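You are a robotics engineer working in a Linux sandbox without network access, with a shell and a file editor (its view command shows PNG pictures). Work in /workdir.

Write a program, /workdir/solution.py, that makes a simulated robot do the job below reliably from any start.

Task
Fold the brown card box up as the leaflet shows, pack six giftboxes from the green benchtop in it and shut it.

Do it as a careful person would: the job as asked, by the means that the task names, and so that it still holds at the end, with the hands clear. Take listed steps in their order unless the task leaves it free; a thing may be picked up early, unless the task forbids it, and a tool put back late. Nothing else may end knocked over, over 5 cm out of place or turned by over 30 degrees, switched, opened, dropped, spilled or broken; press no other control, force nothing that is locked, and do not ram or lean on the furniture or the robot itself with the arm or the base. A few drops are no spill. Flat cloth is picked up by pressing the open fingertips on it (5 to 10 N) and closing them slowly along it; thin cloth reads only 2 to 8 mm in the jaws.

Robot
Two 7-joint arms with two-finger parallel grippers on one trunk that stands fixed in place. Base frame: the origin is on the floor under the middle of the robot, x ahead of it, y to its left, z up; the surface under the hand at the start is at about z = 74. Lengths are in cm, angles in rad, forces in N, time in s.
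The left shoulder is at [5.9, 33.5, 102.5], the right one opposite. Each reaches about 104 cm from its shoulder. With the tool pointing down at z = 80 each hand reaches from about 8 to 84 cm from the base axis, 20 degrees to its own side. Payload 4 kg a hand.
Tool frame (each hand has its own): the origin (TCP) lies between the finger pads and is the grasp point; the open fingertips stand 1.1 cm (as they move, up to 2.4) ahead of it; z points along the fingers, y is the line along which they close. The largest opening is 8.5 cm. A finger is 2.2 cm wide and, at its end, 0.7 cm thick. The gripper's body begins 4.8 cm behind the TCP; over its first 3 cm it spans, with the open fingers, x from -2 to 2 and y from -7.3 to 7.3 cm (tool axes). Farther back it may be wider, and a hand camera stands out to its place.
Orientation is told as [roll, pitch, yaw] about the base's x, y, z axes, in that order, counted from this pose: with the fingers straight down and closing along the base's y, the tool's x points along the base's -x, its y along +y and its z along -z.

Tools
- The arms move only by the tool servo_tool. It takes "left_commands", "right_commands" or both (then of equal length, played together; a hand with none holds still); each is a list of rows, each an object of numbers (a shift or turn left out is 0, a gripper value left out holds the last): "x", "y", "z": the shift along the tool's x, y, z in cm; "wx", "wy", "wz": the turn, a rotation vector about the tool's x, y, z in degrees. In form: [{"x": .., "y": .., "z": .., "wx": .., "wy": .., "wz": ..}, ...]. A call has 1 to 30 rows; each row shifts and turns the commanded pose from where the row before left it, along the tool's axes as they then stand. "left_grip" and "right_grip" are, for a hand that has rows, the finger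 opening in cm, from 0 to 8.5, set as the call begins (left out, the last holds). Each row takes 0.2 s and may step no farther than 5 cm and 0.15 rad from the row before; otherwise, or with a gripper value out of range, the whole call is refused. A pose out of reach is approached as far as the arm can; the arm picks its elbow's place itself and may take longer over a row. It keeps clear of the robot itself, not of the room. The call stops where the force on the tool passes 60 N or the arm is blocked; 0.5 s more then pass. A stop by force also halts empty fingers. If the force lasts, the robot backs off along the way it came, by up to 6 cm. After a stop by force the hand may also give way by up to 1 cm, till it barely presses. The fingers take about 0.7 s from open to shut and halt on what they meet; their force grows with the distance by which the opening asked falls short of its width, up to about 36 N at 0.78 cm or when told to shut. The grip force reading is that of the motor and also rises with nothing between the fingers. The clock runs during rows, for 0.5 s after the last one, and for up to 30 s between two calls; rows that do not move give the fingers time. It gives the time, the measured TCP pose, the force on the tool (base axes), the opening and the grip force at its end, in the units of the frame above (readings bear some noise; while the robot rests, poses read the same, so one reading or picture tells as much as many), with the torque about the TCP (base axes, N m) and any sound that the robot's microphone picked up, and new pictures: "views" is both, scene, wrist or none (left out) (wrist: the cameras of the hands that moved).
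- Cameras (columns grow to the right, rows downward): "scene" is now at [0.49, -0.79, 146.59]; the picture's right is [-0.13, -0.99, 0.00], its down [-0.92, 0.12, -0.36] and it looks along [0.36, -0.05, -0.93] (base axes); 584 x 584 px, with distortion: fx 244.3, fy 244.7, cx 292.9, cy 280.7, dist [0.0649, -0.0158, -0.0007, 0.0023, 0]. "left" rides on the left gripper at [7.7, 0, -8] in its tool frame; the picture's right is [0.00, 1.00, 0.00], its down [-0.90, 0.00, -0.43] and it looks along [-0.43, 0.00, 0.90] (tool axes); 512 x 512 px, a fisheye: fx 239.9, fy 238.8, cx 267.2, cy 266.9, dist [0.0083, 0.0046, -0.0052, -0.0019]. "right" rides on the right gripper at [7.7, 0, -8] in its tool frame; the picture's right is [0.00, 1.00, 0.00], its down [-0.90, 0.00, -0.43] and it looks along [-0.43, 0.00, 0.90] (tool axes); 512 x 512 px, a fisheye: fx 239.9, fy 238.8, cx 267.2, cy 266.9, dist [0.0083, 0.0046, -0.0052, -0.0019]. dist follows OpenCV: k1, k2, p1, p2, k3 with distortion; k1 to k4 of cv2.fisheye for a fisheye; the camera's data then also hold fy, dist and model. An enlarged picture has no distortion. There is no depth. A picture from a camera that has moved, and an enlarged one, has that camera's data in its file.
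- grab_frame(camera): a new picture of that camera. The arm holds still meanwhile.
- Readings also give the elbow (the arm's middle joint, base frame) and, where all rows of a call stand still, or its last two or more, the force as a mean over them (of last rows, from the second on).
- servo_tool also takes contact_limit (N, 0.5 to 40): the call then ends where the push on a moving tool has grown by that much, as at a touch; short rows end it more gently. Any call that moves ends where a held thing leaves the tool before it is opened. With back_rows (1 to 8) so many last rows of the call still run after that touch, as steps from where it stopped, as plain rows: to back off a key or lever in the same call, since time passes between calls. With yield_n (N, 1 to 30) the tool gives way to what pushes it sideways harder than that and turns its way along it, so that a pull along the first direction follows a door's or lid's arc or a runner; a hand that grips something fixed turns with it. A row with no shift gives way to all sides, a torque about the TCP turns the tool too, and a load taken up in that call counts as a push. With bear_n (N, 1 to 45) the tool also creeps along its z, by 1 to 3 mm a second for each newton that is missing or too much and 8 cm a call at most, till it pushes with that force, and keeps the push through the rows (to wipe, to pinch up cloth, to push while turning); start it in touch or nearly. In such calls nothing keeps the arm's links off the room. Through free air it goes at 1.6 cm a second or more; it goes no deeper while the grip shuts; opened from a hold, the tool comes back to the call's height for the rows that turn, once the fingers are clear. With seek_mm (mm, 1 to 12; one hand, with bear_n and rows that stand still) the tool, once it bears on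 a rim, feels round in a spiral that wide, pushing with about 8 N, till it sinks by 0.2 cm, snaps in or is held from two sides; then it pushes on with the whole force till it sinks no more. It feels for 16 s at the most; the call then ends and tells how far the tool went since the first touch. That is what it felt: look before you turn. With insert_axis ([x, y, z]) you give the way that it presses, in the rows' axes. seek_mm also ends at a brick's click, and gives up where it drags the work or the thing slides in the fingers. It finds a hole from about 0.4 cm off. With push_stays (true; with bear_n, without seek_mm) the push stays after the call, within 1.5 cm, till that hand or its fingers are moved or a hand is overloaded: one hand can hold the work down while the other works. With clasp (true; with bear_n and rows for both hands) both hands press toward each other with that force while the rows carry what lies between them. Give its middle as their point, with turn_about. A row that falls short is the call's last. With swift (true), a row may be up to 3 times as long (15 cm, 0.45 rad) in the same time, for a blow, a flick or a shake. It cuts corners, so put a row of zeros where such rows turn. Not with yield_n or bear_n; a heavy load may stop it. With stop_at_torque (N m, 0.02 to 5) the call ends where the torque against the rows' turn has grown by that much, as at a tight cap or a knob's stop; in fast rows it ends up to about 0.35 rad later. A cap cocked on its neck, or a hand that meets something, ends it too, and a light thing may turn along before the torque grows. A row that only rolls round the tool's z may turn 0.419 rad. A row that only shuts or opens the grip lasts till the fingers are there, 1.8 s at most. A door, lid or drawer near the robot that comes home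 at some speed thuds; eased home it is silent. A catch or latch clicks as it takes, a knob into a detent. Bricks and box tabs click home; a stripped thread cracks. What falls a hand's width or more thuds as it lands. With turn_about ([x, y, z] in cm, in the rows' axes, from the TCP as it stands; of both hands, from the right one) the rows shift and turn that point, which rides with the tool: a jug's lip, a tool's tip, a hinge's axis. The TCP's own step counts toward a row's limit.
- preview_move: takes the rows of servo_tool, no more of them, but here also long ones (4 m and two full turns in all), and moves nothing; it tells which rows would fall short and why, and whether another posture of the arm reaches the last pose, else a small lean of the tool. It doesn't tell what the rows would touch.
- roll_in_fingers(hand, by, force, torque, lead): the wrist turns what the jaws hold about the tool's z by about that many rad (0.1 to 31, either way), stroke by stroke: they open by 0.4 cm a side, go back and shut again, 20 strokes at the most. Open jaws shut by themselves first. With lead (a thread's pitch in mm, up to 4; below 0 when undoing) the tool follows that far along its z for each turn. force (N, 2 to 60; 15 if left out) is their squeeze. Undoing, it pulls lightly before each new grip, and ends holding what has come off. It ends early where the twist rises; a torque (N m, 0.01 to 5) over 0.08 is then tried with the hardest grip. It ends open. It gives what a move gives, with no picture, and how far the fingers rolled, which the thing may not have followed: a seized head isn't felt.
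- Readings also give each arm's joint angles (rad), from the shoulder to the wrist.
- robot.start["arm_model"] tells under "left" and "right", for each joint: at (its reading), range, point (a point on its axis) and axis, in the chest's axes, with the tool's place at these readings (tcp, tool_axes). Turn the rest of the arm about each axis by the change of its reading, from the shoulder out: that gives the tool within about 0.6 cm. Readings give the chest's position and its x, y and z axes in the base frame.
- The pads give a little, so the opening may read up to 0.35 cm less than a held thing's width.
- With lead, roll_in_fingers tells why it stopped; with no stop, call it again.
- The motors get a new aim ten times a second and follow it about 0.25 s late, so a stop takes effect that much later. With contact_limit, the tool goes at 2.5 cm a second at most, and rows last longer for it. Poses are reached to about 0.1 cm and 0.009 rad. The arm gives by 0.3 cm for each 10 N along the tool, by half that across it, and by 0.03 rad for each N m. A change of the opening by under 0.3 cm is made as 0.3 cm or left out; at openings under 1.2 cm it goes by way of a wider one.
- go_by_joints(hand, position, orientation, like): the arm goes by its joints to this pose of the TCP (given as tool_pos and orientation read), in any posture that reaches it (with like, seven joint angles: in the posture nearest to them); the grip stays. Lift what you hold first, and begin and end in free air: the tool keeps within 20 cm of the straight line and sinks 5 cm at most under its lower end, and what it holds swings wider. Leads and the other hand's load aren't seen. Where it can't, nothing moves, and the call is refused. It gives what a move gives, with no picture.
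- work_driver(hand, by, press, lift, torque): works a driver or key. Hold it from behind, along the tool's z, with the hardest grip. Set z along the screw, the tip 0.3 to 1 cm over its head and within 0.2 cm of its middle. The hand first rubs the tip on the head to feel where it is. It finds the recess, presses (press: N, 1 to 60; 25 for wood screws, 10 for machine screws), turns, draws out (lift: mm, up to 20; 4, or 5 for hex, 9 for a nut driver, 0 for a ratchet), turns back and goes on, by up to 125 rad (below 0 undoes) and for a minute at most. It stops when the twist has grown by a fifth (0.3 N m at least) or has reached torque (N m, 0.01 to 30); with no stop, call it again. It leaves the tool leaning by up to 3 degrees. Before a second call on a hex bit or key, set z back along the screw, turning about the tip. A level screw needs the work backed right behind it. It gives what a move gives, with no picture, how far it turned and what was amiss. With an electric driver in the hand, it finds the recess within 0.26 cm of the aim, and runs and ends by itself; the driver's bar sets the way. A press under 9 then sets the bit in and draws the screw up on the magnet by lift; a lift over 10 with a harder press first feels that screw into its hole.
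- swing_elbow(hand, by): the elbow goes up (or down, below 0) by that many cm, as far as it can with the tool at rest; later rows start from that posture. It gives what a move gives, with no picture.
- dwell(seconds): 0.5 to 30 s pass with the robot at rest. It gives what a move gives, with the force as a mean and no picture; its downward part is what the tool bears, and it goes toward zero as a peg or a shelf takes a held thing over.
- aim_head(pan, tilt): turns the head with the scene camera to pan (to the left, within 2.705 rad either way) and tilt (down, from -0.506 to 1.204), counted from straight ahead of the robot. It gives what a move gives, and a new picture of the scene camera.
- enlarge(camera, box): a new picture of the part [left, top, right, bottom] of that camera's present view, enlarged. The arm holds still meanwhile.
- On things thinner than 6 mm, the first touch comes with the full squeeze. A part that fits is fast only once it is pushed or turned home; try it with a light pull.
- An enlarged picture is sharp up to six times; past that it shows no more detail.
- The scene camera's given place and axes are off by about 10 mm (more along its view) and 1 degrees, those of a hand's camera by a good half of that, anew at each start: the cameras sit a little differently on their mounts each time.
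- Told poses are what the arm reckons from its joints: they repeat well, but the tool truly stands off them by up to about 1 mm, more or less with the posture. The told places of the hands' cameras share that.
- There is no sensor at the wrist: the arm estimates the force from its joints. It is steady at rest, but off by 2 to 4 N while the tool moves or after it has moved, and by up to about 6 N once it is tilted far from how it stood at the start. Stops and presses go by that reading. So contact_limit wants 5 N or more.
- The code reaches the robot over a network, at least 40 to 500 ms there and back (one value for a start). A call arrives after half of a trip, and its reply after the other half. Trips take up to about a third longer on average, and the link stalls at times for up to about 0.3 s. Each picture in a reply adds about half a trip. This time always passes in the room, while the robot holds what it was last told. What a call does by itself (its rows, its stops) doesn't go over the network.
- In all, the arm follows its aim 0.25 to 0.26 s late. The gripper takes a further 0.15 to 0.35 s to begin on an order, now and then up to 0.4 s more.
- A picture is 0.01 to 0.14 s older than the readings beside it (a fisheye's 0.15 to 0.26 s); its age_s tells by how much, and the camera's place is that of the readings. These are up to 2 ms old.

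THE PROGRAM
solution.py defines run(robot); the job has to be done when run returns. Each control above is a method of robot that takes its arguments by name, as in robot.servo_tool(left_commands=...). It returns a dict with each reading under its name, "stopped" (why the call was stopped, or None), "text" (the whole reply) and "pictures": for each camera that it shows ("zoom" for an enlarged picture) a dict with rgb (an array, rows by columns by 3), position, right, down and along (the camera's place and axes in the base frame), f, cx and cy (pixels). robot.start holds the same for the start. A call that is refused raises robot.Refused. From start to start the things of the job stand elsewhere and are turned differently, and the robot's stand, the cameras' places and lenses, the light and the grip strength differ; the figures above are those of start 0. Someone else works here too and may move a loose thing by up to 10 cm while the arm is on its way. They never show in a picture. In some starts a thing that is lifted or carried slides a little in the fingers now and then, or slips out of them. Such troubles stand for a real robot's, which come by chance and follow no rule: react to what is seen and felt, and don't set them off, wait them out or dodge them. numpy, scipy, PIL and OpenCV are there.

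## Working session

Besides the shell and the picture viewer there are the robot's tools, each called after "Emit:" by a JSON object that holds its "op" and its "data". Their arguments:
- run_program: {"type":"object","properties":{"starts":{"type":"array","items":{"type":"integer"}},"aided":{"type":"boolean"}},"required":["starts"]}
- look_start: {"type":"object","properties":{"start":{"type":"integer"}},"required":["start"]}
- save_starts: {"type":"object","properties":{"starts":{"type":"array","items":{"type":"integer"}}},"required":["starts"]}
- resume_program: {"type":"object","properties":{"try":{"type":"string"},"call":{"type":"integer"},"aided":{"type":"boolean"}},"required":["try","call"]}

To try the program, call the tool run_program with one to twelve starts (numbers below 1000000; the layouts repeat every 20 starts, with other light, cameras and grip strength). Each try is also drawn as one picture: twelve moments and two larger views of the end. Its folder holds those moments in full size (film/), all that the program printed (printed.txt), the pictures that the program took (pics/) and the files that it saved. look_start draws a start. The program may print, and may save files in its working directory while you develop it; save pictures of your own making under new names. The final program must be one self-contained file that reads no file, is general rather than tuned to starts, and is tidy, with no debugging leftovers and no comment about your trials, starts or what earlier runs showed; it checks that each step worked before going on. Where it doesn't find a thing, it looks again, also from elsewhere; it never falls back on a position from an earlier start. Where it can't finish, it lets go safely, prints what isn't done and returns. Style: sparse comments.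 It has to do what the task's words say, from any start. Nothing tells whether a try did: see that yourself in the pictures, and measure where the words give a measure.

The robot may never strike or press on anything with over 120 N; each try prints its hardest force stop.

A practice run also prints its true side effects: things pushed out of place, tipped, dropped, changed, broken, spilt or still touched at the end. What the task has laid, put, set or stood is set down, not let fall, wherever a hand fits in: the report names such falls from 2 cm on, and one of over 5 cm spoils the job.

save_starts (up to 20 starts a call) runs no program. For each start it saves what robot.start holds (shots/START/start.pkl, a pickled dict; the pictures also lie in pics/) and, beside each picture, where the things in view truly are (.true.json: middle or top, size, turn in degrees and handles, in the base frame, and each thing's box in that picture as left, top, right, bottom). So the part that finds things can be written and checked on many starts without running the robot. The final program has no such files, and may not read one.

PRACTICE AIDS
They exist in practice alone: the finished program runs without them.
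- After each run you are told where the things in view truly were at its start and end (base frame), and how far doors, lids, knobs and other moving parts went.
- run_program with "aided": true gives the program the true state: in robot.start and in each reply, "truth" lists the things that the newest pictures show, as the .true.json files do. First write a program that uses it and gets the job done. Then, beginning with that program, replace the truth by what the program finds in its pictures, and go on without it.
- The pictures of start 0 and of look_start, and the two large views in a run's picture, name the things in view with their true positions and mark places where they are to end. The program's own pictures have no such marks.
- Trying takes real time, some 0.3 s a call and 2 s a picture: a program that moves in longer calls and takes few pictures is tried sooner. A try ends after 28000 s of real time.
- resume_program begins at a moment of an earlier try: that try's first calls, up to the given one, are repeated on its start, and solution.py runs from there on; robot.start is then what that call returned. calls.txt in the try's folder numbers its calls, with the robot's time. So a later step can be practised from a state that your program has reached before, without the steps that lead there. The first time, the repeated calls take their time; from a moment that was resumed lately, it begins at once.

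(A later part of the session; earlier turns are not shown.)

Emit:
{"op": "run_program", "data": {"starts": [200,201,202,203,204,205,206,207,208,209]}}

```text
start 200: the program ran to its end; ended at 785 s after 380 calls; force stops 0; side effects: none; picture: runs/074_start200/film.png
truly, at the start (base frame, cm): brown card box middle [42.2, 2.9, 74.1], turned -91.0 degrees; giftbox middle [28.6, 23.1, 74.8], turned -115.0 degrees; brown card box inside top [42.4, 2.9, 74.3], turned -91.0 degrees; giftbox middle [42.4, 23.7, 74.8], turned -90.0 degrees; giftbox middle [52.7, -21.5, 74.8], turned -63.0 degrees; giftbox middle [29.4, -20.5, 74.8], turned -96.0 degrees; giftbox middle [51.0, 22.2, 74.8], turned -61.0 degrees; giftbox middle [38.8, -16.4, 74.8], turned -116.0 degrees; brown card box left back ear middle [51.5, 14.9, 74.1], turned to 0.0 degrees (shut 90.0, open 0.0); brown card box left side middle [42.5, 15.1, 74.1], turned to 0.0 degrees (shut 90.0, open 0.0); brown card box left lid wing middle [60.4, 13.7, 74.1], turned to 0.0 degrees (shut 90.0, open 0.0); brown card box left front ear middle [33.2, 15.2, 74.1], turned to 0.0 degrees (shut 90.0, open 0.0); brown card box back wall middle [51.3, 2.8, 74.1], turned to -0.0 degrees (shut 90.0, open 0.0); brown card box lid middle [59.9, 2.6, 74.1], turned to 0.0 degrees (shut 90.0, open 0.0); brown card box right back ear middle [51.0, -9.3, 74.1], turned to 0.0 degrees (shut 90.0, open 0.0); brown card box right side middle [42.0, -9.2, 74.1], turned to 0.0 degrees (shut 90.0, open 0.0)
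truly, at the end (base frame, cm): brown card box inside top [41.3, 2.7, 74.3], turned -90.0 degrees; brown card box left lid wing middle [41.5, 12.3, 76.4], turned to 95.0 degrees (shut 90.0, open 0.0); brown card box left side middle [41.0, 12.9, 76.1], turned to 89.8 degrees (shut 90.0, open 0.0); brown card box right lid wing middle [41.6, -6.9, 76.4], turned to 94.6 degrees (shut 90.0, open 0.0); brown card box right side middle [41.2, -7.4, 76.1], turned to 89.8 degrees (shut 90.0, open 0.0); brown card box lid middle [41.8, 2.7, 77.8], turned to 94.8 degrees (shut 90.0, open 0.0); brown card box back wall middle [48.3, 2.8, 76.1], turned to 86.9 degrees (shut 90.0, open 0.0); brown card box wall top middle [34.2, 2.7, 78.0], turned to 93.8 degrees (shut 90.0, open 0.0); brown card box lid flap middle [35.1, 2.7, 76.1], turned to 84.5 degrees (shut 90.0, open 0.0); brown card box inner wall middle [34.6, 2.7, 76.1], turned to 85.2 degrees (shut 90.0, open 0.0); brown card box front wall middle [33.9, 2.7, 76.1], turned to 89.2 degrees (shut 90.0, open 0.0); yellow earring card middle [47.7, -43.4, 77.5], turned -90.0 degrees; green earring card middle [41.9, -43.4, 77.5], turned -90.0 degrees; yellow earring card middle [53.5, -43.4, 77.5], turned -90.0 degrees; green earring card middle [47.7, -50.0, 77.5], turned -90.0 degrees; red earring card middle [41.9, -50.0, 77.5], turned -90.0 degrees
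truly, parts that move: brown card box left back ear turns from 90 (shut) to 0 (open) degrees: 0 at the start, -50.4 to 151.8 on the way, 89.3 at the end; brown card box left side turns from 90 (shut) to 0 (open) degrees: 0 at the start, 0 to 151.9 on the way, 89.8 at the end; brown card box left lid wing turns from 90 (shut) to 0 (open) degrees: 0 at the start, 0 to 159.6 on the way, 95 at the end; brown card box left front ear turns from 90 (shut) to 0 (open) degrees: 0 at the start, -50.5 to 152.9 on the way, 89.5 at the end; brown card box back wall turns from 90 (shut) to 0 (open) degrees: -0 at the start, -0.4 to 90.6 on the way, 86.9 at the end; brown card box lid turns from 90 (shut) to 0 (open) degrees: 0 at the start, -0.6 to 94.9 on the way, 94.8 at the end; brown card box right back ear turns from 90 (shut) to 0 (open) degrees: 0 at the start, -33.3 to 152.5 on the way, 89.3 at the end; brown card box right side turns from 90 (shut) to 0 (open) degrees: 0 at the start, 0 to 147.6 on the way, 89.8 at the end

start 201: the program ran to its end; ended at 814 s after 376 calls; force stops 0; side effects: none; picture: runs/074_start201/film.png
truly, at the start (base frame, cm): brown card box middle [38.3, -2.6, 74.1], turned -74.0 degrees; giftbox middle [48.8, 20.1, 74.8], turned -81.0 degrees; brown card box inside top [38.5, -2.6, 74.3], turned -74.0 degrees; giftbox middle [42.3, -32.4, 74.8], turned -53.0 degrees; giftbox middle [49.7, -19.8, 74.8], turned -105.0 degrees; giftbox middle [24.5, -25.0, 74.8], turned -63.0 degrees; giftbox middle [30.3, 20.3, 74.8], turned -69.0 degrees; giftbox middle [37.0, 19.7, 74.8], turned -82.0 degrees; brown card box left lid wing middle [52.5, 13.1, 74.1], turned to 0.0 degrees (shut 90.0, open 0.0); brown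 card box left back ear middle [43.7, 11.5, 74.1], turned to 0.0 degrees (shut 90.0, open 0.0); brown card box lid middle [55.4, 2.3, 74.1], turned to 0.0 degrees (shut 90.0, open 0.0); brown card box right back ear middle [50.4, -11.7, 74.1], turned to 0.0 degrees (shut 90.0, open 0.0); brown card box right side middle [41.7, -14.3, 74.1], turned to 0.0 degrees (shut 90.0, open 0.0); brown card box lid flap middle [63.2, 4.5, 74.1], turned to 0.0 degrees (shut 90.0, open 0.0); brown card box back wall middle [47.1, -0.1, 74.1], turned to -0.0 degrees (shut 90.0, open 0.0); brown card box left side middle [35.0, 9.0, 74.1], turned to 0.0 degrees (shut 90.0, open 0.0)
truly, at the end (base frame, cm): brown card box middle [37.5, -2.5, 74.1], turned -74.0 degrees; brown card box inside top [37.7, -2.5, 74.3], turned -74.0 degrees; brown card box right lid wing middle [40.6, -11.6, 76.7], turned to 95.7 degrees (shut 90.0, open 0.0); brown card box right side middle [40.4, -12.3, 76.1], turned to 89.7 degrees (shut 90.0, open 0.0); brown card box left lid wing middle [35.2, 6.9, 76.7], turned to 92.2 degrees (shut 90.0, open 0.0); brown card box left side middle [34.6, 7.2, 76.1], turned to 89.9 degrees (shut 90.0, open 0.0); brown card box lid middle [38.2, -2.3, 78.1], turned to 92.5 degrees (shut 90.0, open 0.0); brown card box back wall middle [44.5, -0.5, 76.1], turned to 86.7 degrees (shut 90.0, open 0.0); brown card box wall top middle [30.9, -4.5, 78.0], turned to 94.8 degrees (shut 90.0, open 0.0); brown card box lid flap middle [31.7, -4.2, 76.7], turned to 86.5 degrees (shut 90.0, open 0.0); brown card box inner wall middle [31.3, -4.4, 76.1], turned to 84.1 degrees (shut 90.0, open 0.0); brown card box front wall middle [30.6, -4.6, 76.1], turned to 89.3 degrees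 (shut 90.0, open 0.0); yellow earring card middle [48.4, -48.4, 77.5], turned -90.0 degrees; yellow earring card middle [42.6, -48.4, 77.5], turned -90.0 degrees; green earring card middle [36.8, -48.4, 77.5], turned -90.0 degrees; leaflet middle [78.2, 0.2, 87.3], turned -89.0 degrees
truly, parts that move: brown card box left lid wing turns from 90 (shut) to 0 (open) degrees: 0 at the start, 0 to 155.1 on the way, 92.2 at the end; brown card box left back ear turns from 90 (shut) to 0 (open) degrees: 0 at the start, -32.3 to 153.1 on the way, 89.2 at the end; brown card box lid turns from 90 (shut) to 0 (open) degrees: 0 at the start, -0.7 to 92.5 on the way, 92.5 at the end; brown card box right back ear turns from 90 (shut) to 0 (open) degrees: 0 at the start, -53.1 to 152.2 on the way, 89.2 at the end; brown card box right side turns from 90 (shut) to 0 (open) degrees: 0 at the start, 0 to 152.7 on the way, 89.7 at the end; brown card box lid flap turns from 90 (shut) to 0 (open) degrees: 0 at the start, 0 to 122 on the way, 86.5 at the end; brown card box back wall turns from 90 (shut) to 0 (open) degrees: -0 at the start, -0.6 to 90.6 on the way, 86.7 at the end; brown card box left side turns from 90 (shut) to 0 (open) degrees: 0 at the start, 0 to 147.4 on the way, 89.9 at the end

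start 202: the program ran to its end; ended at 710 s after 367 calls; force stops 0; side effects: none; picture: runs/074_start202/film.png
truly, at the start (base frame, cm): brown card box middle [44.3, 9.2, 74.1], turned -93.0 degrees; giftbox middle [64.9, 29.7, 74.8], turned -51.0 degrees; brown card box inside top [44.5, 9.2, 74.3], turned -93.0 degrees; giftbox middle [37.1, 33.9, 74.8], turned -98.0 degrees; giftbox middle [48.8, -11.7, 74.8], turned -72.0 degrees; giftbox middle [41.5, -12.2, 74.8], turned -105.0 degrees; giftbox middle [46.6, 36.4, 74.8], turned -100.0 degrees; giftbox middle [57.4, -9.1, 74.8], turned -89.0 degrees; brown card box left side middle [45.0, 21.3, 74.1], turned to 0.0 degrees (shut 90.0, open 0.0); brown card box left front ear middle [35.7, 21.8, 74.1], turned to 0.0 degrees (shut 90.0, open 0.0); brown card box right side middle [43.7, -2.9, 74.1], turned to 0.0 degrees (shut 90.0, open 0.0); brown card box left back ear middle [54.0, 20.8, 74.1], turned to 0.0 degrees (shut 90.0, open 0.0); brown card box right back ear middle [52.8, -3.3, 74.1], turned to 0.0 degrees (shut 90.0, open 0.0); brown card box right front ear middle [34.5, -2.4, 74.1], turned to 0.0 degrees (shut 90.0, open 0.0); brown card box right lid wing middle [61.7, -2.8, 74.1], turned to 0.0 degrees (shut 90.0, open 0.0); brown card box left lid wing middle [62.9, 19.4, 74.1], turned to 0.0 degrees (shut 90.0, open 0.0)
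truly, at the end (base frame, cm): brown card box middle [43.4, 9.0, 74.1], turned -93.0 degrees; brown card box inside top [43.6, 9.0, 74.3], turned -93.0 degrees; brown card box left lid wing middle [44.5, 18.5, 76.5], turned to 95.1 degrees (shut 90.0, open 0.0); brown card box left side middle [44.0, 19.1, 76.1], turned to 89.5 degrees (shut 90.0, open 0.0); brown card box right lid wing middle [43.3, -0.6, 76.5], turned to 94.0 degrees (shut 90.0, open 0.0); brown card box right side middle [42.8, -1.1, 76.1], turned to 90.2 degrees (shut 90.0, open 0.0); brown card box lid middle [44.1, 9.0, 77.9], turned to 94.3 degrees (shut 90.0, open 0.0); brown card box back wall middle [50.7, 8.6, 76.1], turned to 86.9 degrees (shut 90.0, open 0.0); brown card box wall top middle [36.6, 9.4, 78.0], turned to 93.8 degrees (shut 90.0, open 0.0); brown card box lid flap middle [37.4, 9.4, 76.2], turned to 85.0 degrees (shut 90.0, open 0.0); brown card box inner wall middle [37.0, 9.4, 76.1], turned to 85.2 degrees (shut 90.0, open 0.0); brown card box front wall middle [36.2, 9.4, 76.1], turned to 89.2 degrees (shut 90.0, open 0.0); green earring card middle [46.8, -33.4, 77.5], turned -90.0 degrees; yellow earring card middle [52.6, -33.4, 77.5], turned -90.0 degrees; yellow earring card middle [58.4, -33.4, 77.5], turned -90.0 degrees; red earring card middle [46.8, -40.0, 77.5], turned -90.0 degrees
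truly, parts that move: brown card box left side turns from 90 (shut) to 0 (open) degrees: 0 at the start, 0 to 151.6 on the way, 89.5 at the end; brown card box left front ear turns from 90 (shut) to 0 (open) degrees: 0 at the start, -49.3 to 151.9 on the way, 89.5 at the end; brown card box right side turns from 90 (shut) to 0 (open) degrees: 0 at the start, 0 to 148.3 on the way, 90.2 at the end; brown card box left back ear turns from 90 (shut) to 0 (open) degrees: 0 at the start, -49.2 to 153.5 on the way, 89.2 at the end; brown card box right back ear turns from 90 (shut) to 0 (open) degrees: 0 at the start, -36.2 to 152 on the way, 89.3 at the end; brown card box right front ear turns from 90 (shut) to 0 (open) degrees: 0 at the start, -36.2 to 151.5 on the way, 89.5 at the end; brown card box right lid wing turns from 90 (shut) to 0 (open) degrees: 0 at the start, 0 to 158.2 on the way, 94 at the end; brown card box left lid wing turns from 90 (shut) to 0 (open) degrees: 0 at the start, 0 to 160.2 on the way, 95.1 at the end

start 203: the program ran to its end; ended at 744 s after 369 calls; force stops 0; side effects: none; picture: runs/074_start203/film.png
truly, at the start (base frame, cm): brown card box middle [51.9, -7.4, 74.1], turned -101.0 degrees; giftbox middle [49.1, 14.9, 74.8], turned -68.0 degrees; brown card box inside top [52.1, -7.4, 74.3], turned -101.0 degrees; giftbox middle [68.2, 7.6, 74.8], turned -95.0 degrees; giftbox middle [38.8, 15.4, 74.8], turned -97.0 degrees; giftbox middle [61.5, -26.5, 74.8], turned -87.0 degrees; giftbox middle [46.7, -25.7, 74.8], turned -110.0 degrees; giftbox middle [57.7, -32.7, 74.8], turned -94.0 degrees; brown card box left side middle [54.1, 4.5, 74.1], turned to 0.0 degrees (shut 90.0, open 0.0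); brown card box left front ear middle [45.0, 6.2, 74.1], turned to 0.0 degrees (shut 90.0, open 0.0); brown card box left back ear middle [63.0, 2.9, 74.1], turned to 0.0 degrees (shut 90.0, open 0.0); brown card box front wall middle [42.9, -5.7, 74.1], turned to -0.0 degrees (shut 90.0, open 0.0); brown card box wall top middle [40.7, -5.3, 74.1], turned to -0.0 degrees (shut 90.0, open 0.0); brown card box inner wall middle [38.5, -4.9, 74.1], turned to 0.0 degrees (shut 90.0, open 0.0); brown card box left lid wing middle [71.6, 0.3, 74.1], turned to 0.0 degrees (shut 90.0, open 0.0); brown card box back wall middle [60.9, -9.0, 74.1], turned to -0.0 degrees (shut 90.0, open 0.0)
truly, at the end (base frame, cm): brown card box inside top [49.3, -7.2, 74.3], turned -101.0 degrees; brown card box right lid wing middle [47.9, -16.6, 76.3], turned to 95.7 degrees (shut 90.0, open 0.0); brown card box right side middle [47.3, -17.1, 76.1], turned to 90.0 degrees (shut 90.0, open 0.0); brown card box left lid wing middle [51.4, 2.2, 76.3], turned to 92.9 degrees (shut 90.0, open 0.0); brown card box left side middle [51.0, 2.8, 76.1], turned to 89.8 degrees (shut 90.0, open 0.0); brown card box lid middle [49.8, -7.3, 77.8], turned to 95.5 degrees (shut 90.0, open 0.0); brown card box back wall middle [56.3, -8.5, 76.1], turned to 87.0 degrees (shut 90.0, open 0.0); brown card box wall top middle [42.4, -5.9, 78.0], turned to 93.4 degrees (shut 90.0, open 0.0); brown card box lid flap middle [43.2, -6.0, 75.9], turned to 83.9 degrees (shut 90.0, open 0.0); brown card box inner wall middle [42.8, -5.9, 76.1], turned to 85.6 degrees (shut 90.0, open 0.0); brown card box front wall middle [42.1, -5.8, 76.1], turned to 89.2 degrees (shut 90.0, open 0.0); green earring card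 middle [51.9, -48.4, 77.5], turned -90.0 degrees; yellow earring card middle [57.7, -48.4, 77.5], turned -90.0 degrees; yellow earring card middle [63.5, -48.4, 77.5], turned -90.0 degrees; red earring card middle [51.9, -55.0, 77.5], turned -90.0 degrees; green earring card middle [57.7, -55.0, 77.5], turned -90.0 degrees
truly, parts that move: brown card box left side turns from 90 (shut) to 0 (open) degrees: 0 at the start, 0 to 146.2 on the way, 89.8 at the end; brown card box left front ear turns from 90 (shut) to 0 (open) degrees: 0 at the start, -27.9 to 153.4 on the way, 89.5 at the end; brown card box left back ear turns from 90 (shut) to 0 (open) degrees: 0 at the start, -27.9 to 152.8 on the way, 89.3 at the end; brown card box front wall turns from 90 (shut) to 0 (open) degrees: -0 at the start, -0 to 90.8 on the way, 89.2 at the end; brown card box wall top turns from 90 (shut) to 0 (open) degrees: -0 at the start, -0 to 98.6 on the way, 93.4 at the end; brown card box inner wall turns from 90 (shut) to 0 (open) degrees: 0 at the start, 0 to 108.5 on the way, 85.6 at the end; brown card box left lid wing turns from 90 (shut) to 0 (open) degrees: 0 at the start, 0 to 156.4 on the way, 92.9 at the end; brown card box back wall turns from 90 (shut) to 0 (open) degrees: -0 at the start, -0.6 to 90.6 on the way, 87 at the end

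start 204: the program ran to its end; ended at 781 s after 364 calls; force stops 0; side effects: none; picture: runs/074_start204/film.png
truly, at the start (base frame, cm): brown card box middle [48.1, -3.3, 74.1], turned -96.0 degrees; giftbox middle [47.2, 18.7, 74.8], turned -69.0 degrees; brown card box inside top [48.2, -3.4, 74.3], turned -96.0 degrees; giftbox middle [35.0, -22.8, 74.8], turned -115.0 degrees; giftbox middle [36.6, 20.5, 74.8], turned -101.0 degrees; giftbox middle [45.9, -25.0, 74.8], turned -94.0 degrees; giftbox middle [61.3, 13.0, 74.8], turned -88.0 degrees; giftbox middle [58.4, -23.4, 74.8], turned -107.0 degrees; green earring card middle [46.9, -43.4, 77.5], turned -90.0 degrees; brown card box left front ear middle [40.2, 9.7, 74.1], turned to 0.0 degrees (shut 90.0, open 0.0); yellow earring card middle [52.7, -43.4, 77.5], turned -90.0 degrees; brown card box left side middle [49.4, 8.7, 74.1], turned to 0.0 degrees (shut 90.0, open 0.0); brown card box right side middle [46.7, -15.4, 74.1], turned to 0.0 degrees (shut 90.0, open 0.0); yellow earring card middle [58.5, -43.4, 77.5], turned -90.0 degrees; brown card box right back ear middle [55.7, -16.4, 74.1], turned to 0.0 degrees (shut 90.0, open 0.0); brown card box left back ear middle [58.4, 7.7, 74.1], turned to 0.0 degrees (shut 90.0, open 0.0)
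truly, at the end (base frame, cm): brown card box inside top [46.9, -3.3, 74.3], turned -94.0 degrees; brown card box right lid wing middle [46.7, -12.9, 76.3], turned to 95.2 degrees (shut 90.0, open 0.0); brown card box right side middle [46.1, -13.4, 76.1], turned to 89.9 degrees (shut 90.0, open 0.0); brown card box left lid wing middle [47.9, 6.2, 76.3], turned to 94.4 degrees (shut 90.0, open 0.0); brown card box left side middle [47.4, 6.8, 76.1], turned to 90.5 degrees (shut 90.0, open 0.0); brown card box lid middle [47.5, -3.3, 77.7], turned to 95.8 degrees (shut 90.0, open 0.0); brown card box back wall middle [54.0, -3.8, 76.1], turned to 87.0 degrees (shut 90.0, open 0.0); brown card box wall top middle [39.9, -2.8, 78.0], turned to 92.7 degrees (shut 90.0, open 0.0); brown card box lid flap middle [40.8, -2.9, 75.9], turned to 83.6 degrees (shut 90.0, open 0.0); brown card box inner wall middle [40.3, -2.9, 76.1], turned to 86.3 degrees (shut 90.0, open 0.0); brown card box front wall middle [39.6, -2.8, 76.1], turned to 89.2 degrees (shut 90.0, open 0.0); yellow earring card middle [52.7, -43.4, 77.5], turned -90.0 degrees; green earring card middle [46.9, -43.4, 77.5], turned -90.0 degrees; yellow earring card middle [58.5, -43.4, 77.5], turned -90.0 degrees; green earring card middle [52.7, -50.0, 77.5], turned -90.0 degrees; red earring card middle [46.9, -50.0, 77.5], turned -90.0 degrees
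truly, parts that move: brown card box left front ear turns from 90 (shut) to 0 (open) degrees: 0 at the start, -46.6 to 153.6 on the way, 89.5 at the end; brown card box left side turns from 90 (shut) to 0 (open) degrees: 0 at the start, 0 to 150.9 on the way, 90.5 at the end; brown card box right side turns from 90 (shut) to 0 (open) degrees: 0 at the start, 0 to 151.2 on the way, 89.9 at the end; brown card box right back ear turns from 90 (shut) to 0 (open) degrees: 0 at the start, -47.7 to 153.3 on the way, 89.3 at the end; brown card box left back ear turns from 90 (shut) to 0 (open) degrees: 0 at the start, -46.5 to 152 on the way, 89.3 at the end; brown card box left lid wing turns from 90 (shut) to 0 (open) degrees: 0 at the start, 0 to 158.9 on the way, 94.4 at the end; brown card box right lid wing turns from 90 (shut) to 0 (open) degrees: 0 at the start, 0 to 160.1 on the way, 95.2 at the end; brown card box back wall turns from 90 (shut) to 0 (open) degrees: -0 at the start, -0.5 to 90.6 on the way, 87 at the end

start 205: the program ran to its end; ended at 778 s after 398 calls; force stops 0; side effects: none; picture: runs/074_start205/film.png
truly, at the start (base frame, cm): brown card box middle [39.4, -1.3, 74.1], turned -69.0 degrees; giftbox middle [40.9, -22.8, 74.8], turned -126.0 degrees; brown card box inside top [39.5, -1.3, 74.3], turned -69.0 degrees; giftbox middle [53.5, 22.2, 74.8], turned -60.0 degrees; giftbox middle [44.5, 24.6, 74.8], turned -85.0 degrees; giftbox middle [32.2, -24.7, 74.8], turned -78.0 degrees; giftbox middle [56.3, -20.2, 74.8], turned -101.0 degrees; giftbox middle [33.0, 25.9, 74.8], turned -73.0 degrees; brown card box right back ear middle [52.2, -9.3, 74.1], turned to 0.0 degrees (shut 90.0, open 0.0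); brown card box left lid wing middle [52.1, 15.6, 74.1], turned to 0.0 degrees (shut 90.0, open 0.0); brown card box right side middle [43.8, -12.6, 74.1], turned to 0.0 degrees (shut 90.0, open 0.0); brown card box right lid wing middle [60.2, -5.2, 74.1], turned to 0.0 degrees (shut 90.0, open 0.0); brown card box right front ear middle [35.2, -16.0, 74.1], turned to 0.0 degrees (shut 90.0, open 0.0); brown card box left back ear middle [43.4, 13.2, 74.1], turned to 0.0 degrees (shut 90.0, open 0.0); brown card box back wall middle [47.9, 2.0, 74.1], turned to -0.0 degrees (shut 90.0, open 0.0); brown card box lid flap middle [63.5, 8.1, 74.1], turned to 0.0 degrees (shut 90.0, open 0.0)
truly, at the end (base frame, cm): brown card box middle [38.6, -1.8, 74.1], turned -68.0 degrees; brown card box inside top [38.8, -1.7, 74.3], turned -68.0 degrees; brown card box right lid wing middle [42.7, -10.5, 76.4], turned to 94.0 degrees (shut 90.0, open 0.0); brown card box right side middle [42.5, -11.2, 76.1], turned to 90.1 degrees (shut 90.0, open 0.0); brown card box left lid wing middle [35.4, 7.3, 76.4], turned to 94.2 degrees (shut 90.0, open 0.0); brown card box left side middle [34.7, 7.6, 76.1], turned to 90.0 degrees (shut 90.0, open 0.0); brown card box lid middle [39.3, -1.5, 77.9], turned to 94.7 degrees (shut 90.0, open 0.0); brown card box back wall middle [45.3, 1.0, 76.1], turned to 86.9 degrees (shut 90.0, open 0.0); brown card box wall top middle [32.3, -4.4, 78.0], turned to 93.9 degrees (shut 90.0, open 0.0); brown card box lid flap middle [33.0, -4.1, 76.1], turned to 84.7 degrees (shut 90.0, open 0.0); brown card box inner wall middle [32.6, -4.3, 76.1], turned to 85.0 degrees (shut 90.0, open 0.0); brown card box front wall middle [32.0, -4.5, 76.1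], turned to 89.2 degrees (shut 90.0, open 0.0); yellow earring card middle [47.6, -43.4, 77.5], turned -90.0 degrees; yellow earring card middle [53.4, -43.4, 77.5], turned -90.0 degrees; green earring card middle [41.8, -43.4, 77.5], turned -90.0 degrees; leaflet middle [82.9, 0.0, 87.3], turned -90.0 degrees
truly, parts that move: brown card box right back ear turns from 90 (shut) to 0 (open) degrees: 0 at the start, -51.2 to 154.1 on the way, 89.3 at the end; brown card box left lid wing turns from 90 (shut) to 0 (open) degrees: 0 at the start, 0 to 158.6 on the way, 94.2 at the end; brown card box right side turns from 90 (shut) to 0 (open) degrees: 0 at the start, 0 to 152.1 on the way, 90.1 at the end; brown card box right lid wing turns from 90 (shut) to 0 (open) degrees: 0 at the start, 0 to 158.1 on the way, 94 at the end; brown card box right front ear turns from 90 (shut) to 0 (open) degrees: 0 at the start, -51.2 to 155.9 on the way, 89.5 at the end; brown card box left back ear turns from 90 (shut) to 0 (open) degrees: 0 at the start, -37.4 to 153 on the way, 89.3 at the end; brown card box back wall turns from 90 (shut) to 0 (open) degrees: -0 at the start, -0.5 to 90.6 on the way, 86.9 at the end; brown card box lid flap turns from 90 (shut) to 0 (open) degrees: 0 at the start, 0 to 122.2 on the way, 84.7 at the end

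start 206: the program ran to its end; ended at 744 s after 378 calls; force stops 0; side effects: none; picture: runs/074_start206/film.png
truly, at the start (base frame, cm): brown card box middle [38.1, 7.0, 74.1], turned -111.0 degrees; giftbox middle [42.0, 26.6, 74.8], turned -68.0 degrees; brown card box inside top [38.2, 6.9, 74.3], turned -111.0 degrees; giftbox middle [47.1, -22.5, 74.8], turned -85.0 degrees; giftbox middle [31.1, -16.6, 74.8], turned -72.0 degrees; giftbox middle [51.6, 28.5, 74.8], turned -105.0 degrees; giftbox middle [29.3, 28.8, 74.8], turned -76.0 degrees; giftbox middle [42.0, -13.8, 74.8], turned -113.0 degrees; brown card box right back ear middle [42.3, -7.5, 74.1], turned to 0.0 degrees (shut 90.0, open 0.0); brown card box right lid wing middle [51.0, -9.8, 74.1], turned to 0.0 degrees (shut 90.0, open 0.0); brown card box back wall middle [46.6, 3.8, 74.1], turned to -0.0 degrees (shut 90.0, open 0.0); brown card box right side middle [33.8, -4.3, 74.1], turned to 0.0 degrees (shut 90.0, open 0.0); brown card box left side middle [42.3, 18.3, 74.1], turned to 0.0 degrees (shut 90.0, open 0.0); brown card box lid middle [54.7, 0.8, 74.1], turned to 0.0 degrees (shut 90.0, open 0.0); brown card box left back ear middle [50.8, 15.1, 74.1], turned to 0.0 degrees (shut 90.0, open 0.0); brown card box left front ear middle [33.7, 21.6, 74.1], turned to 0.0 degrees (shut 90.0, open 0.0)
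truly, at the end (base frame, cm): brown card box inside top [37.4, 7.0, 74.3], turned -110.0 degrees; brown card box left lid wing middle [40.9, 15.9, 76.5], turned to 95.9 degrees (shut 90.0, open 0.0); brown card box left side middle [40.7, 16.6, 76.1], turned to 89.9 degrees (shut 90.0, open 0.0); brown card box right lid wing middle [34.4, -2.1, 76.5], turned to 94.2 degrees (shut 90.0, open 0.0); brown card box right side middle [33.7, -2.5, 76.1], turned to 90.2 degrees (shut 90.0, open 0.0); brown card box lid middle [37.9, 6.8, 78.0], turned to 94.0 degrees (shut 90.0, open 0.0); brown card box back wall middle [44.0, 4.6, 76.1], turned to 86.8 degrees (shut 90.0, open 0.0); brown card box wall top middle [30.8, 9.4, 78.1], turned to 86.2 degrees (shut 90.0, open 0.0); brown card box lid flap middle [31.6, 9.1, 76.3], turned to 85.4 degrees (shut 90.0, open 0.0); brown card box inner wall middle [31.1, 9.3, 76.2], turned to 92.7 degrees (shut 90.0, open 0.0); brown card box front wall middle [30.5, 9.5, 76.1], turned to 89.2 degrees (shut 90.0, open 0.0); green earring card middle [41.8, -38.4, 77.5], turned -90.0 degrees; yellow earring card middle [47.6, -38.4, 77.5], turned -90.0 degrees; yellow earring card middle [53.4, -38.4, 77.5], turned -90.0 degrees; red earring card middle [41.8, -45.0, 77.5], turned -90.0 degrees; leaflet middle [82.6, 4.4, 87.3], turned -89.0 degrees
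truly, parts that move: brown card box right back ear turns from 90 (shut) to 0 (open) degrees: 0 at the start, -41 to 152.9 on the way, 89.3 at the end; brown card box right lid wing turns from 90 (shut) to 0 (open) degrees: 0 at the start, 0 to 158.6 on the way, 94.2 at the end; brown card box back wall turns from 90 (shut) to 0 (open) degrees: -0 at the start, -0.6 to 90.6 on the way, 86.8 at the end; brown card box right side turns from 90 (shut) to 0 (open) degrees: 0 at the start, 0 to 149.4 on the way, 90.2 at the end; brown card box left side turns from 90 (shut) to 0 (open) degrees: 0 at the start, 0 to 149.4 on the way, 89.9 at the end; brown card box lid turns from 90 (shut) to 0 (open) degrees: 0 at the start, -0.6 to 94 on the way, 94 at the end; brown card box left back ear turns from 90 (shut) to 0 (open) degrees: 0 at the start, -40.6 to 152 on the way, 89.3 at the end; brown card box left front ear turns from 90 (shut) to 0 (open) degrees: 0 at the start, -40.7 to 154.2 on the way, 89.5 at the end

start 207: the program ran to its end; ended at 735 s after 374 calls; force stops 0; side effects: none; picture: runs/074_start207/film.png
truly, at the start (base frame, cm): brown card box middle [43.0, 8.8, 74.1], turned -80.0 degrees; giftbox middle [39.7, 29.8, 74.8], turned -84.0 degrees; brown card box inside top [43.2, 8.8, 74.3], turned -80.0 degrees; giftbox middle [34.9, -15.5, 74.8], turned -103.0 degrees; giftbox middle [60.5, -8.2, 74.8], turned -106.0 degrees; giftbox middle [44.5, -21.3, 74.8], turned -107.0 degrees; giftbox middle [48.9, 32.5, 74.8], turned -73.0 degrees; giftbox middle [28.8, 28.6, 74.8], turned -114.0 degrees; brown card box left back ear middle [49.9, 22.2, 74.1], turned to 0.0 degrees (shut 90.0, open 0.0); brown card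 box right side middle [45.0, -3.2, 74.1], turned to 0.0 degrees (shut 90.0, open 0.0); brown card box left side middle [41.0, 20.7, 74.1], turned to 0.0 degrees (shut 90.0, open 0.0); brown card box right front ear middle [35.9, -4.7, 74.1], turned to 0.0 degrees (shut 90.0, open 0.0); brown card box right back ear middle [53.9, -1.6, 74.1], turned to 0.0 degrees (shut 90.0, open 0.0); brown card box left lid wing middle [58.8, 22.8, 74.1], turned to 0.0 degrees (shut 90.0, open 0.0); brown card box left front ear middle [31.9, 19.1, 74.1], turned to 0.0 degrees (shut 90.0, open 0.0); brown card box back wall middle [52.0, 10.3, 74.1], turned to -0.0 degrees (shut 90.0, open 0.0)
truly, at the end (base frame, cm): brown card box inside top [42.2, 8.8, 74.3], turned -81.0 degrees; brown card box left lid wing middle [41.1, 18.3, 76.4], turned to 96.8 degrees (shut 90.0, open 0.0); brown card box left side middle [40.5, 18.8, 76.1], turned to 89.7 degrees (shut 90.0, open 0.0); brown card box right lid wing middle [44.1, -0.6, 76.4], turned to 94.7 degrees (shut 90.0, open 0.0); brown card box right side middle [43.7, -1.2, 76.1], turned to 89.6 degrees (shut 90.0, open 0.0); brown card box lid middle [42.8, 8.9, 77.8], turned to 94.9 degrees (shut 90.0, open 0.0); brown card box back wall middle [49.3, 10.0, 76.1], turned to 86.9 degrees (shut 90.0, open 0.0); brown card box wall top middle [35.3, 7.7, 78.1], turned to 85.9 degrees (shut 90.0, open 0.0); brown card box lid flap middle [36.1, 7.9, 76.1], turned to 84.5 degrees (shut 90.0, open 0.0); brown card box inner wall middle [35.7, 7.8, 76.2], turned to 93.0 degrees (shut 90.0, open 0.0); brown card box front wall middle [35.0, 7.7, 76.1], turned to 89.2 degrees (shut 90.0, open 0.0); yellow earring card middle [47.6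, -38.4, 77.5], turned -90.0 degrees; yellow earring card middle [53.4, -38.4, 77.5], turned -90.0 degrees; green earring card middle [41.8, -38.4, 77.5], turned -90.0 degrees; leaflet middle [80.7, 8.4, 87.3], turned -84.0 degrees; green earring card middle [47.6, -45.0, 77.5], turned -90.0 degrees
truly, parts that move: brown card box left back ear turns from 90 (shut) to 0 (open) degrees: 0 at the start, -39.5 to 152 on the way, 89.3 at the end; brown card box right side turns from 90 (shut) to 0 (open) degrees: 0 at the start, 0 to 146.5 on the way, 89.6 at the end; brown card box left side turns from 90 (shut) to 0 (open) degrees: 0 at the start, 0 to 149.1 on the way, 89.7 at the end; brown card box right front ear turns from 90 (shut) to 0 (open) degrees: 0 at the start, -28.2 to 154.5 on the way, 89.5 at the end; brown card box right back ear turns from 90 (shut) to 0 (open) degrees: 0 at the start, -28.1 to 151.2 on the way, 89.3 at the end; brown card box left lid wing turns from 90 (shut) to 0 (open) degrees: 0 at the start, 0 to 163 on the way, 96.8 at the end; brown card box left front ear turns from 90 (shut) to 0 (open) degrees: 0 at the start, -39.6 to 152.3 on the way, 89.5 at the end; brown card box back wall turns from 90 (shut) to 0 (open) degrees: -0 at the start, -0.6 to 90.6 on the way, 86.9 at the end

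start 208: the program ran to its end; ended at 809 s after 367 calls; force stops 0; side effects: none; picture: runs/074_start208/film.png
truly, at the start (base frame, cm): brown card box middle [49.4, -4.4, 74.1], turned -84.0 degrees; giftbox middle [42.0, 14.5, 74.8], turned -91.0 degrees; brown card box inside top [49.6, -4.4, 74.3], turned -84.0 degrees; giftbox middle [49.2, 20.8, 74.8], turned -125.0 degrees; giftbox middle [42.9, -25.6, 74.8], turned -115.0 degrees; giftbox middle [56.2, -23.8, 74.8], turned -62.0 degrees; giftbox middle [35.7, -24.0, 74.8], turned -82.0 degrees; giftbox middle [56.6, 23.5, 74.8], turned -111.0 degrees; yellow earring card middle [58.4, -43.4, 77.5], turned -90.0 degrees; yellow earring card middle [52.6, -43.4, 77.5], turned -90.0 degrees; green earring card middle [46.8, -43.4, 77.5], turned -90.0 degrees; brown card box right side middle [50.7, -16.4, 74.1], turned to 0.0 degrees (shut 90.0, open 0.0); brown card box right back ear middle [59.7, -15.4, 74.1], turned to 0.0 degrees (shut 90.0, open 0.0); brown card box left side middle [48.1, 7.7, 74.1], turned to 0.0 degrees (shut 90.0, open 0.0); brown card box left back ear middle [57.1, 8.6, 74.1], turned to 0.0 degrees (shut 90.0, open 0.0); red earring card middle [58.4, -50.0, 77.5], turned -90.0 degrees
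truly, at the end (base frame, cm): brown card box inside top [44.7, -5.3, 74.3], turned -83.0 degrees; brown card box right lid wing middle [46.2, -14.8, 76.3], turned to 93.6 degrees (shut 90.0, open 0.0); brown card box right side middle [45.7, -15.4, 76.1], turned to 89.8 degrees (shut 90.0, open 0.0); brown card box left lid wing middle [44.0, 4.2, 76.3], turned to 94.8 degrees (shut 90.0, open 0.0); brown card box left side middle [43.4, 4.7, 76.1], turned to 89.8 degrees (shut 90.0, open 0.0); brown card box lid middle [45.3, -5.3, 77.8], turned to 95.6 degrees (shut 90.0, open 0.0); brown card box back wall middle [51.8, -4.5, 76.1], turned to 87.0 degrees (shut 90.0, open 0.0); brown card box wall top middle [37.8, -6.2, 78.0], turned to 91.1 degrees (shut 90.0, open 0.0); brown card box lid flap middle [38.6, -6.1, 75.9], turned to 83.8 degrees (shut 90.0, open 0.0); brown card box inner wall middle [38.1, -6.1, 76.1], turned to 87.8 degrees (shut 90.0, open 0.0); brown card box front wall middle [37.4, -6.2, 76.1], turned to 89.2 degrees (shut 90.0, open 0.0); yellow earring card middle [52.6, -43.4, 77.5], turned -90.0 degrees; green earring card middle [46.8, -43.4, 77.5], turned -90.0 degrees; yellow earring card middle [58.4, -43.4, 77.5], turned -90.0 degrees; green earring card middle [52.6, -50.0, 77.5], turned -90.0 degrees; red earring card middle [46.8, -50.0, 77.5], turned -90.0 degrees
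truly, parts that move: brown card box right side turns from 90 (shut) to 0 (open) degrees: 0 at the start, 0 to 147.6 on the way, 89.8 at the end; brown card box right back ear turns from 90 (shut) to 0 (open) degrees: 0 at the start, -33.3 to 152.7 on the way, 89.3 at the end; brown card box left side turns from 90 (shut) to 0 (open) degrees: 0 at the start, 0 to 150.3 on the way, 89.8 at the end; brown card box left back ear turns from 90 (shut) to 0 (open) degrees: 0 at the start, -44.2 to 152.9 on the way, 89.3 at the end; brown card box right lid wing turns from 90 (shut) to 0 (open) degrees: 0 at the start, 0 to 158.1 on the way, 93.6 at the end; brown card box left lid wing turns from 90 (shut) to 0 (open) degrees: 0 at the start, 0 to 160.1 on the way, 94.8 at the end; brown card box back wall turns from 90 (shut) to 0 (open) degrees: -0 at the start, -0.6 to 90.6 on the way, 87 at the end; brown card box lid turns from 90 (shut) to 0 (open) degrees: 0 at the start, -0.5 to 95.6 on the way, 95.6 at the end

start 209: the program ran to its end; ended at 752 s after 369 calls; force stops 0; side effects: none; picture: runs/074_start209/film.png
truly, at the start (base frame, cm): brown card box middle [55.6, 6.5, 74.1], turned -94.0 degrees; giftbox middle [68.6, -12.1, 74.8], turned -89.0 degrees; brown card box inside top [55.8, 6.5, 74.3], turned -94.0 degrees; giftbox middle [53.2, 30.7, 74.8], turned -97.0 degrees; giftbox middle [38.5, 25.5, 74.8], turned -114.0 degrees; giftbox middle [43.2, -17.2, 74.8], turned -99.0 degrees; giftbox middle [55.2, -16.3, 74.8], turned -98.0 degrees; giftbox middle [65.4, 30.0, 74.8], turned -76.0 degrees; brown card box right side middle [54.8, -5.6, 74.1], turned to 0.0 degrees (shut 90.0, open 0.0); brown card box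 right front ear middle [45.6, -5.0, 74.1], turned to 0.0 degrees (shut 90.0, open 0.0); green earring card middle [51.8, -38.4, 77.5], turned -90.0 degrees; yellow earring card middle [57.6, -38.4, 77.5], turned -90.0 degrees; brown card box right back ear middle [63.9, -6.1, 74.1], turned to 0.0 degrees (shut 90.0, open 0.0); yellow earring card middle [63.4, -38.4, 77.5], turned -90.0 degrees; brown card box left front ear middle [47.2, 19.2, 74.1], turned to 0.0 degrees (shut 90.0, open 0.0); brown card box left side middle [56.4, 18.6, 74.1], turned to 0.0 degrees (shut 90.0, open 0.0)
truly, at the end (base frame, cm): brown card box inside top [48.3, 6.6, 74.3], turned -93.0 degrees; brown card box left lid wing middle [49.1, 16.2, 76.4], turned to 93.8 degrees (shut 90.0, open 0.0); brown card box left side middle [48.7, 16.8, 76.1], turned to 90.2 degrees (shut 90.0, open 0.0); brown card box right lid wing middle [48.1, -2.9, 76.4], turned to 95.7 degrees (shut 90.0, open 0.0); brown card box right side middle [47.6, -3.5, 76.1], turned to 89.9 degrees (shut 90.0, open 0.0); brown card box lid middle [48.9, 6.6, 77.9], turned to 94.8 degrees (shut 90.0, open 0.0); brown card box back wall middle [55.4, 6.3, 76.1], turned to 86.9 degrees (shut 90.0, open 0.0); brown card box wall top middle [41.3, 7.0, 78.0], turned to 93.4 degrees (shut 90.0, open 0.0); brown card box lid flap middle [42.1, 6.9, 76.1], turned to 84.6 degrees (shut 90.0, open 0.0); brown card box inner wall middle [41.7, 7.0, 76.1], turned to 85.5 degrees (shut 90.0, open 0.0); brown card box front wall middle [41.0, 7.0, 76.1], turned to 89.2 degrees (shut 90.0, open 0.0); green earring card middle [51.8, -38.4, 77.5], turned -90.0 degrees; yellow earring card middle [57.6, -38.4, 77.5], turned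 -90.0 degrees; yellow earring card middle [63.4, -38.4, 77.5], turned -90.0 degrees; red earring card middle [51.8, -45.0, 77.5], turned -90.0 degrees; green earring card middle [57.6, -45.0, 77.5], turned -90.0 degrees
truly, parts that move: brown card box right side turns from 90 (shut) to 0 (open) degrees: 0 at the start, 0 to 146.5 on the way, 89.9 at the end; brown card box right front ear turns from 90 (shut) to 0 (open) degrees: 0 at the start, -28.5 to 151.5 on the way, 89.5 at the end; brown card box right back ear turns from 90 (shut) to 0 (open) degrees: 0 at the start, -28.4 to 150 on the way, 89.3 at the end; brown card box left front ear turns from 90 (shut) to 0 (open) degrees: 0 at the start, -31.8 to 153.8 on the way, 89.5 at the end; brown card box left side turns from 90 (shut) to 0 (open) degrees: 0 at the start, 0 to 147.3 on the way, 90.2 at the end; brown card box inner wall turns from 90 (shut) to 0 (open) degrees: 0 at the start, 0 to 109 on the way, 85.5 at the end; brown card box left back ear turns from 90 (shut) to 0 (open) degrees: 0 at the start, -31.7 to 153.1 on the way, 89.3 at the end; brown card box right lid wing turns from 90 (shut) to 0 (open) degrees: 0 at the start, 0 to 161 on the way, 95.7 at the end
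```

View /workdir/runs/074_start201/film.png

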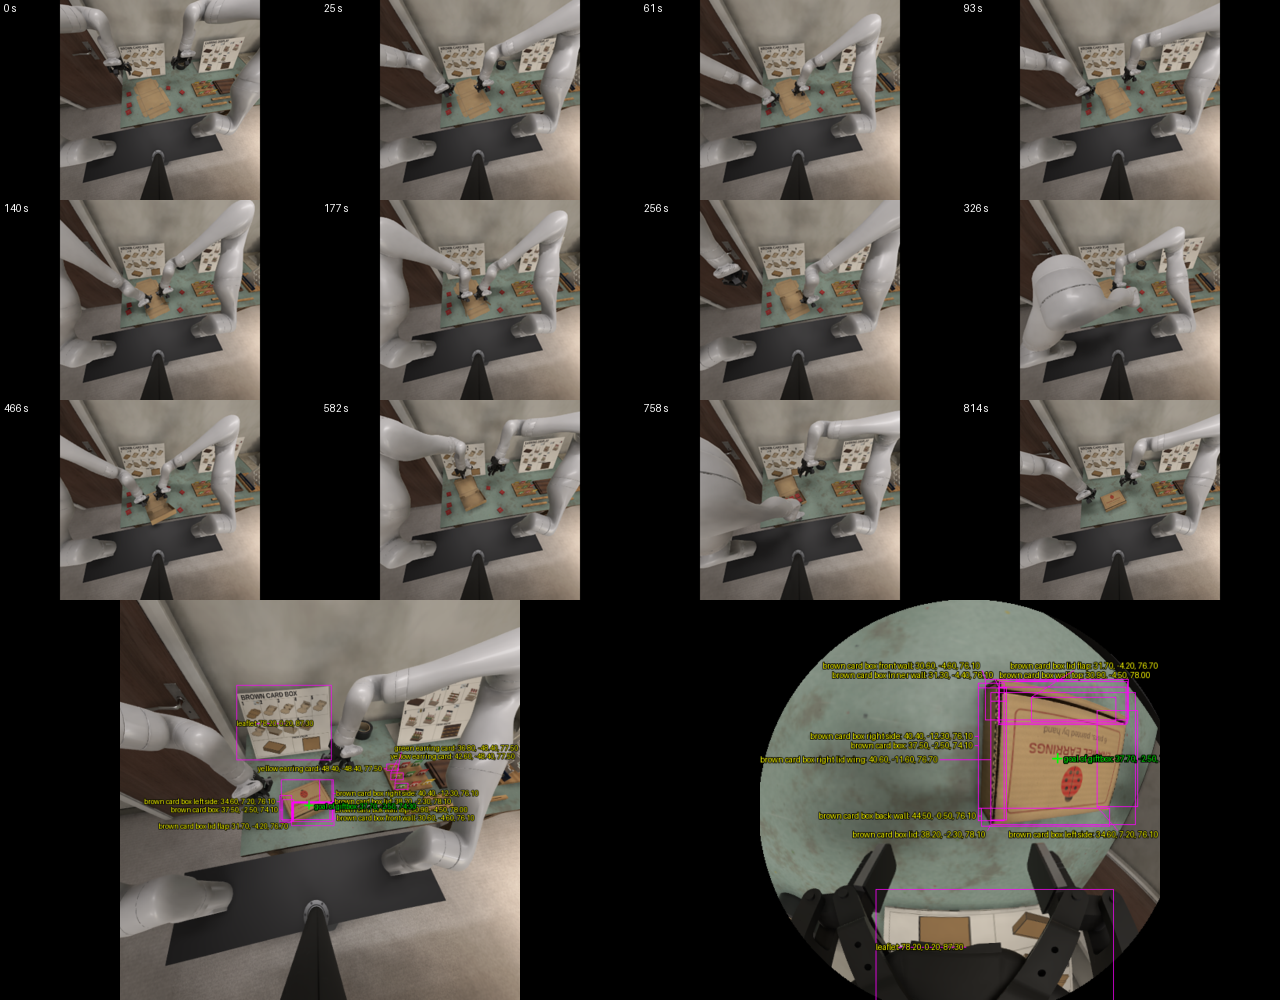

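View /workdir/runs/074_start206/film.png

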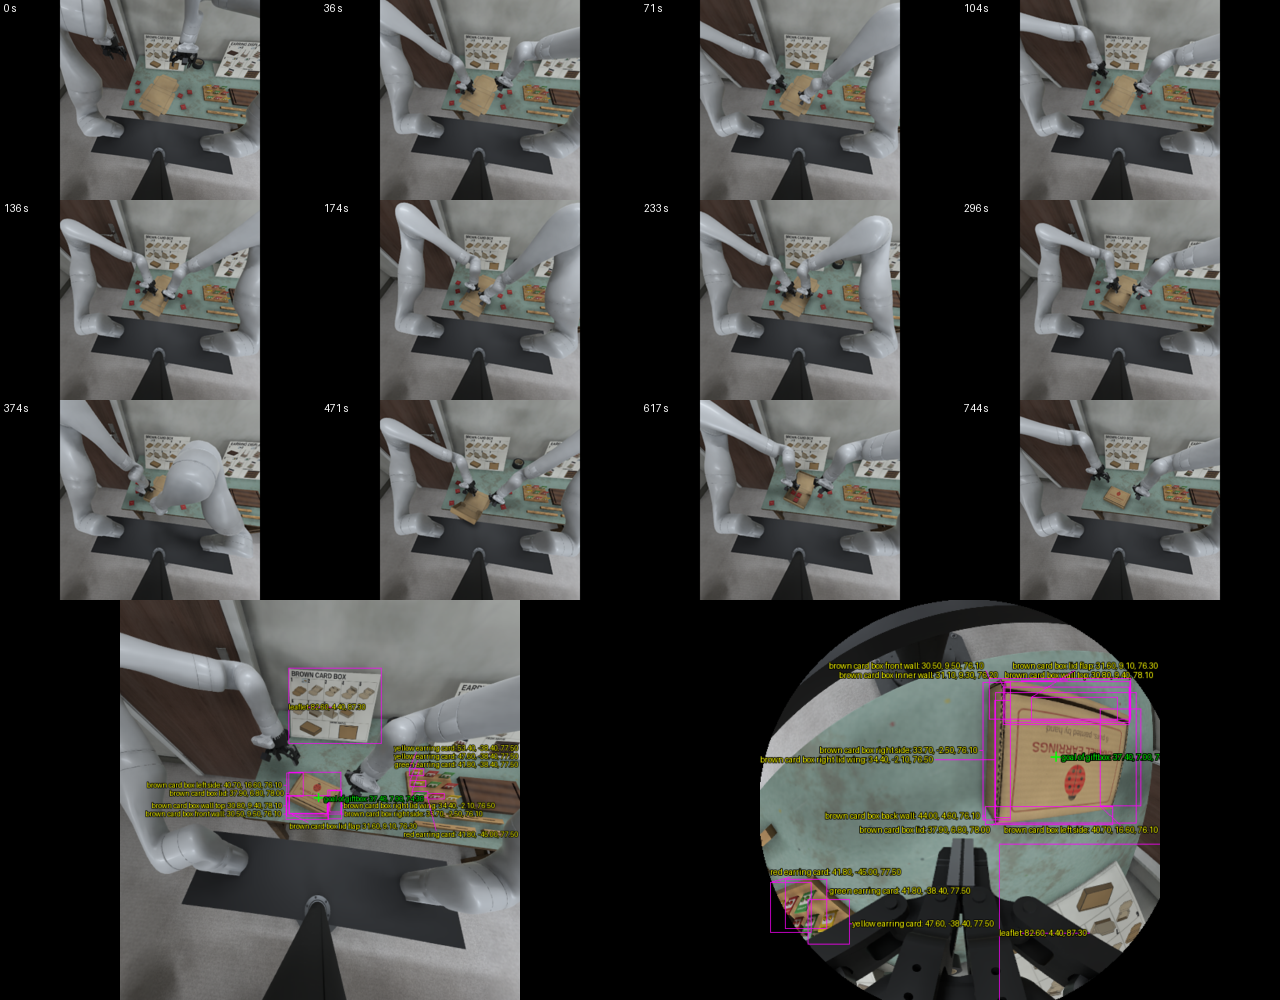

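```bash
cd /workdir && for d in runs/074_start*; do echo "== $d: printed: $(cat $d/printed.txt | head -5)"; ls $d | tr '\n' ' '; echo; ls $d/pics | wc -l; done; sed -n 620,1317p solution.py | head -0
```

```text
== runs/074_start200: printed: 
calls.txt film film.png pics printed.txt solution.py 
202
== runs/074_start201: printed: 
calls.txt film film.png pics printed.txt solution.py 
194
== runs/074_start202: printed: 
calls.txt film film.png pics printed.txt solution.py 
194
== runs/074_start203: printed: 
calls.txt film film.png pics printed.txt solution.py 
194
== runs/074_start204: printed: 
calls.txt film film.png pics printed.txt solution.py 
190
== runs/074_start205: printed: 
calls.txt film film.png pics printed.txt solution.py 
206
== runs/074_start206: printed: 
calls.txt film film.png pics printed.txt solution.py 
194
== runs/074_start207: printed: 
calls.txt film film.png pics printed.txt solution.py 
194
== runs/074_start208: printed: 
calls.txt film film.png pics printed.txt solution.py 
194
== runs/074_start209: printed: 
calls.txt film film.png pics printed.txt solution.py 
194
```

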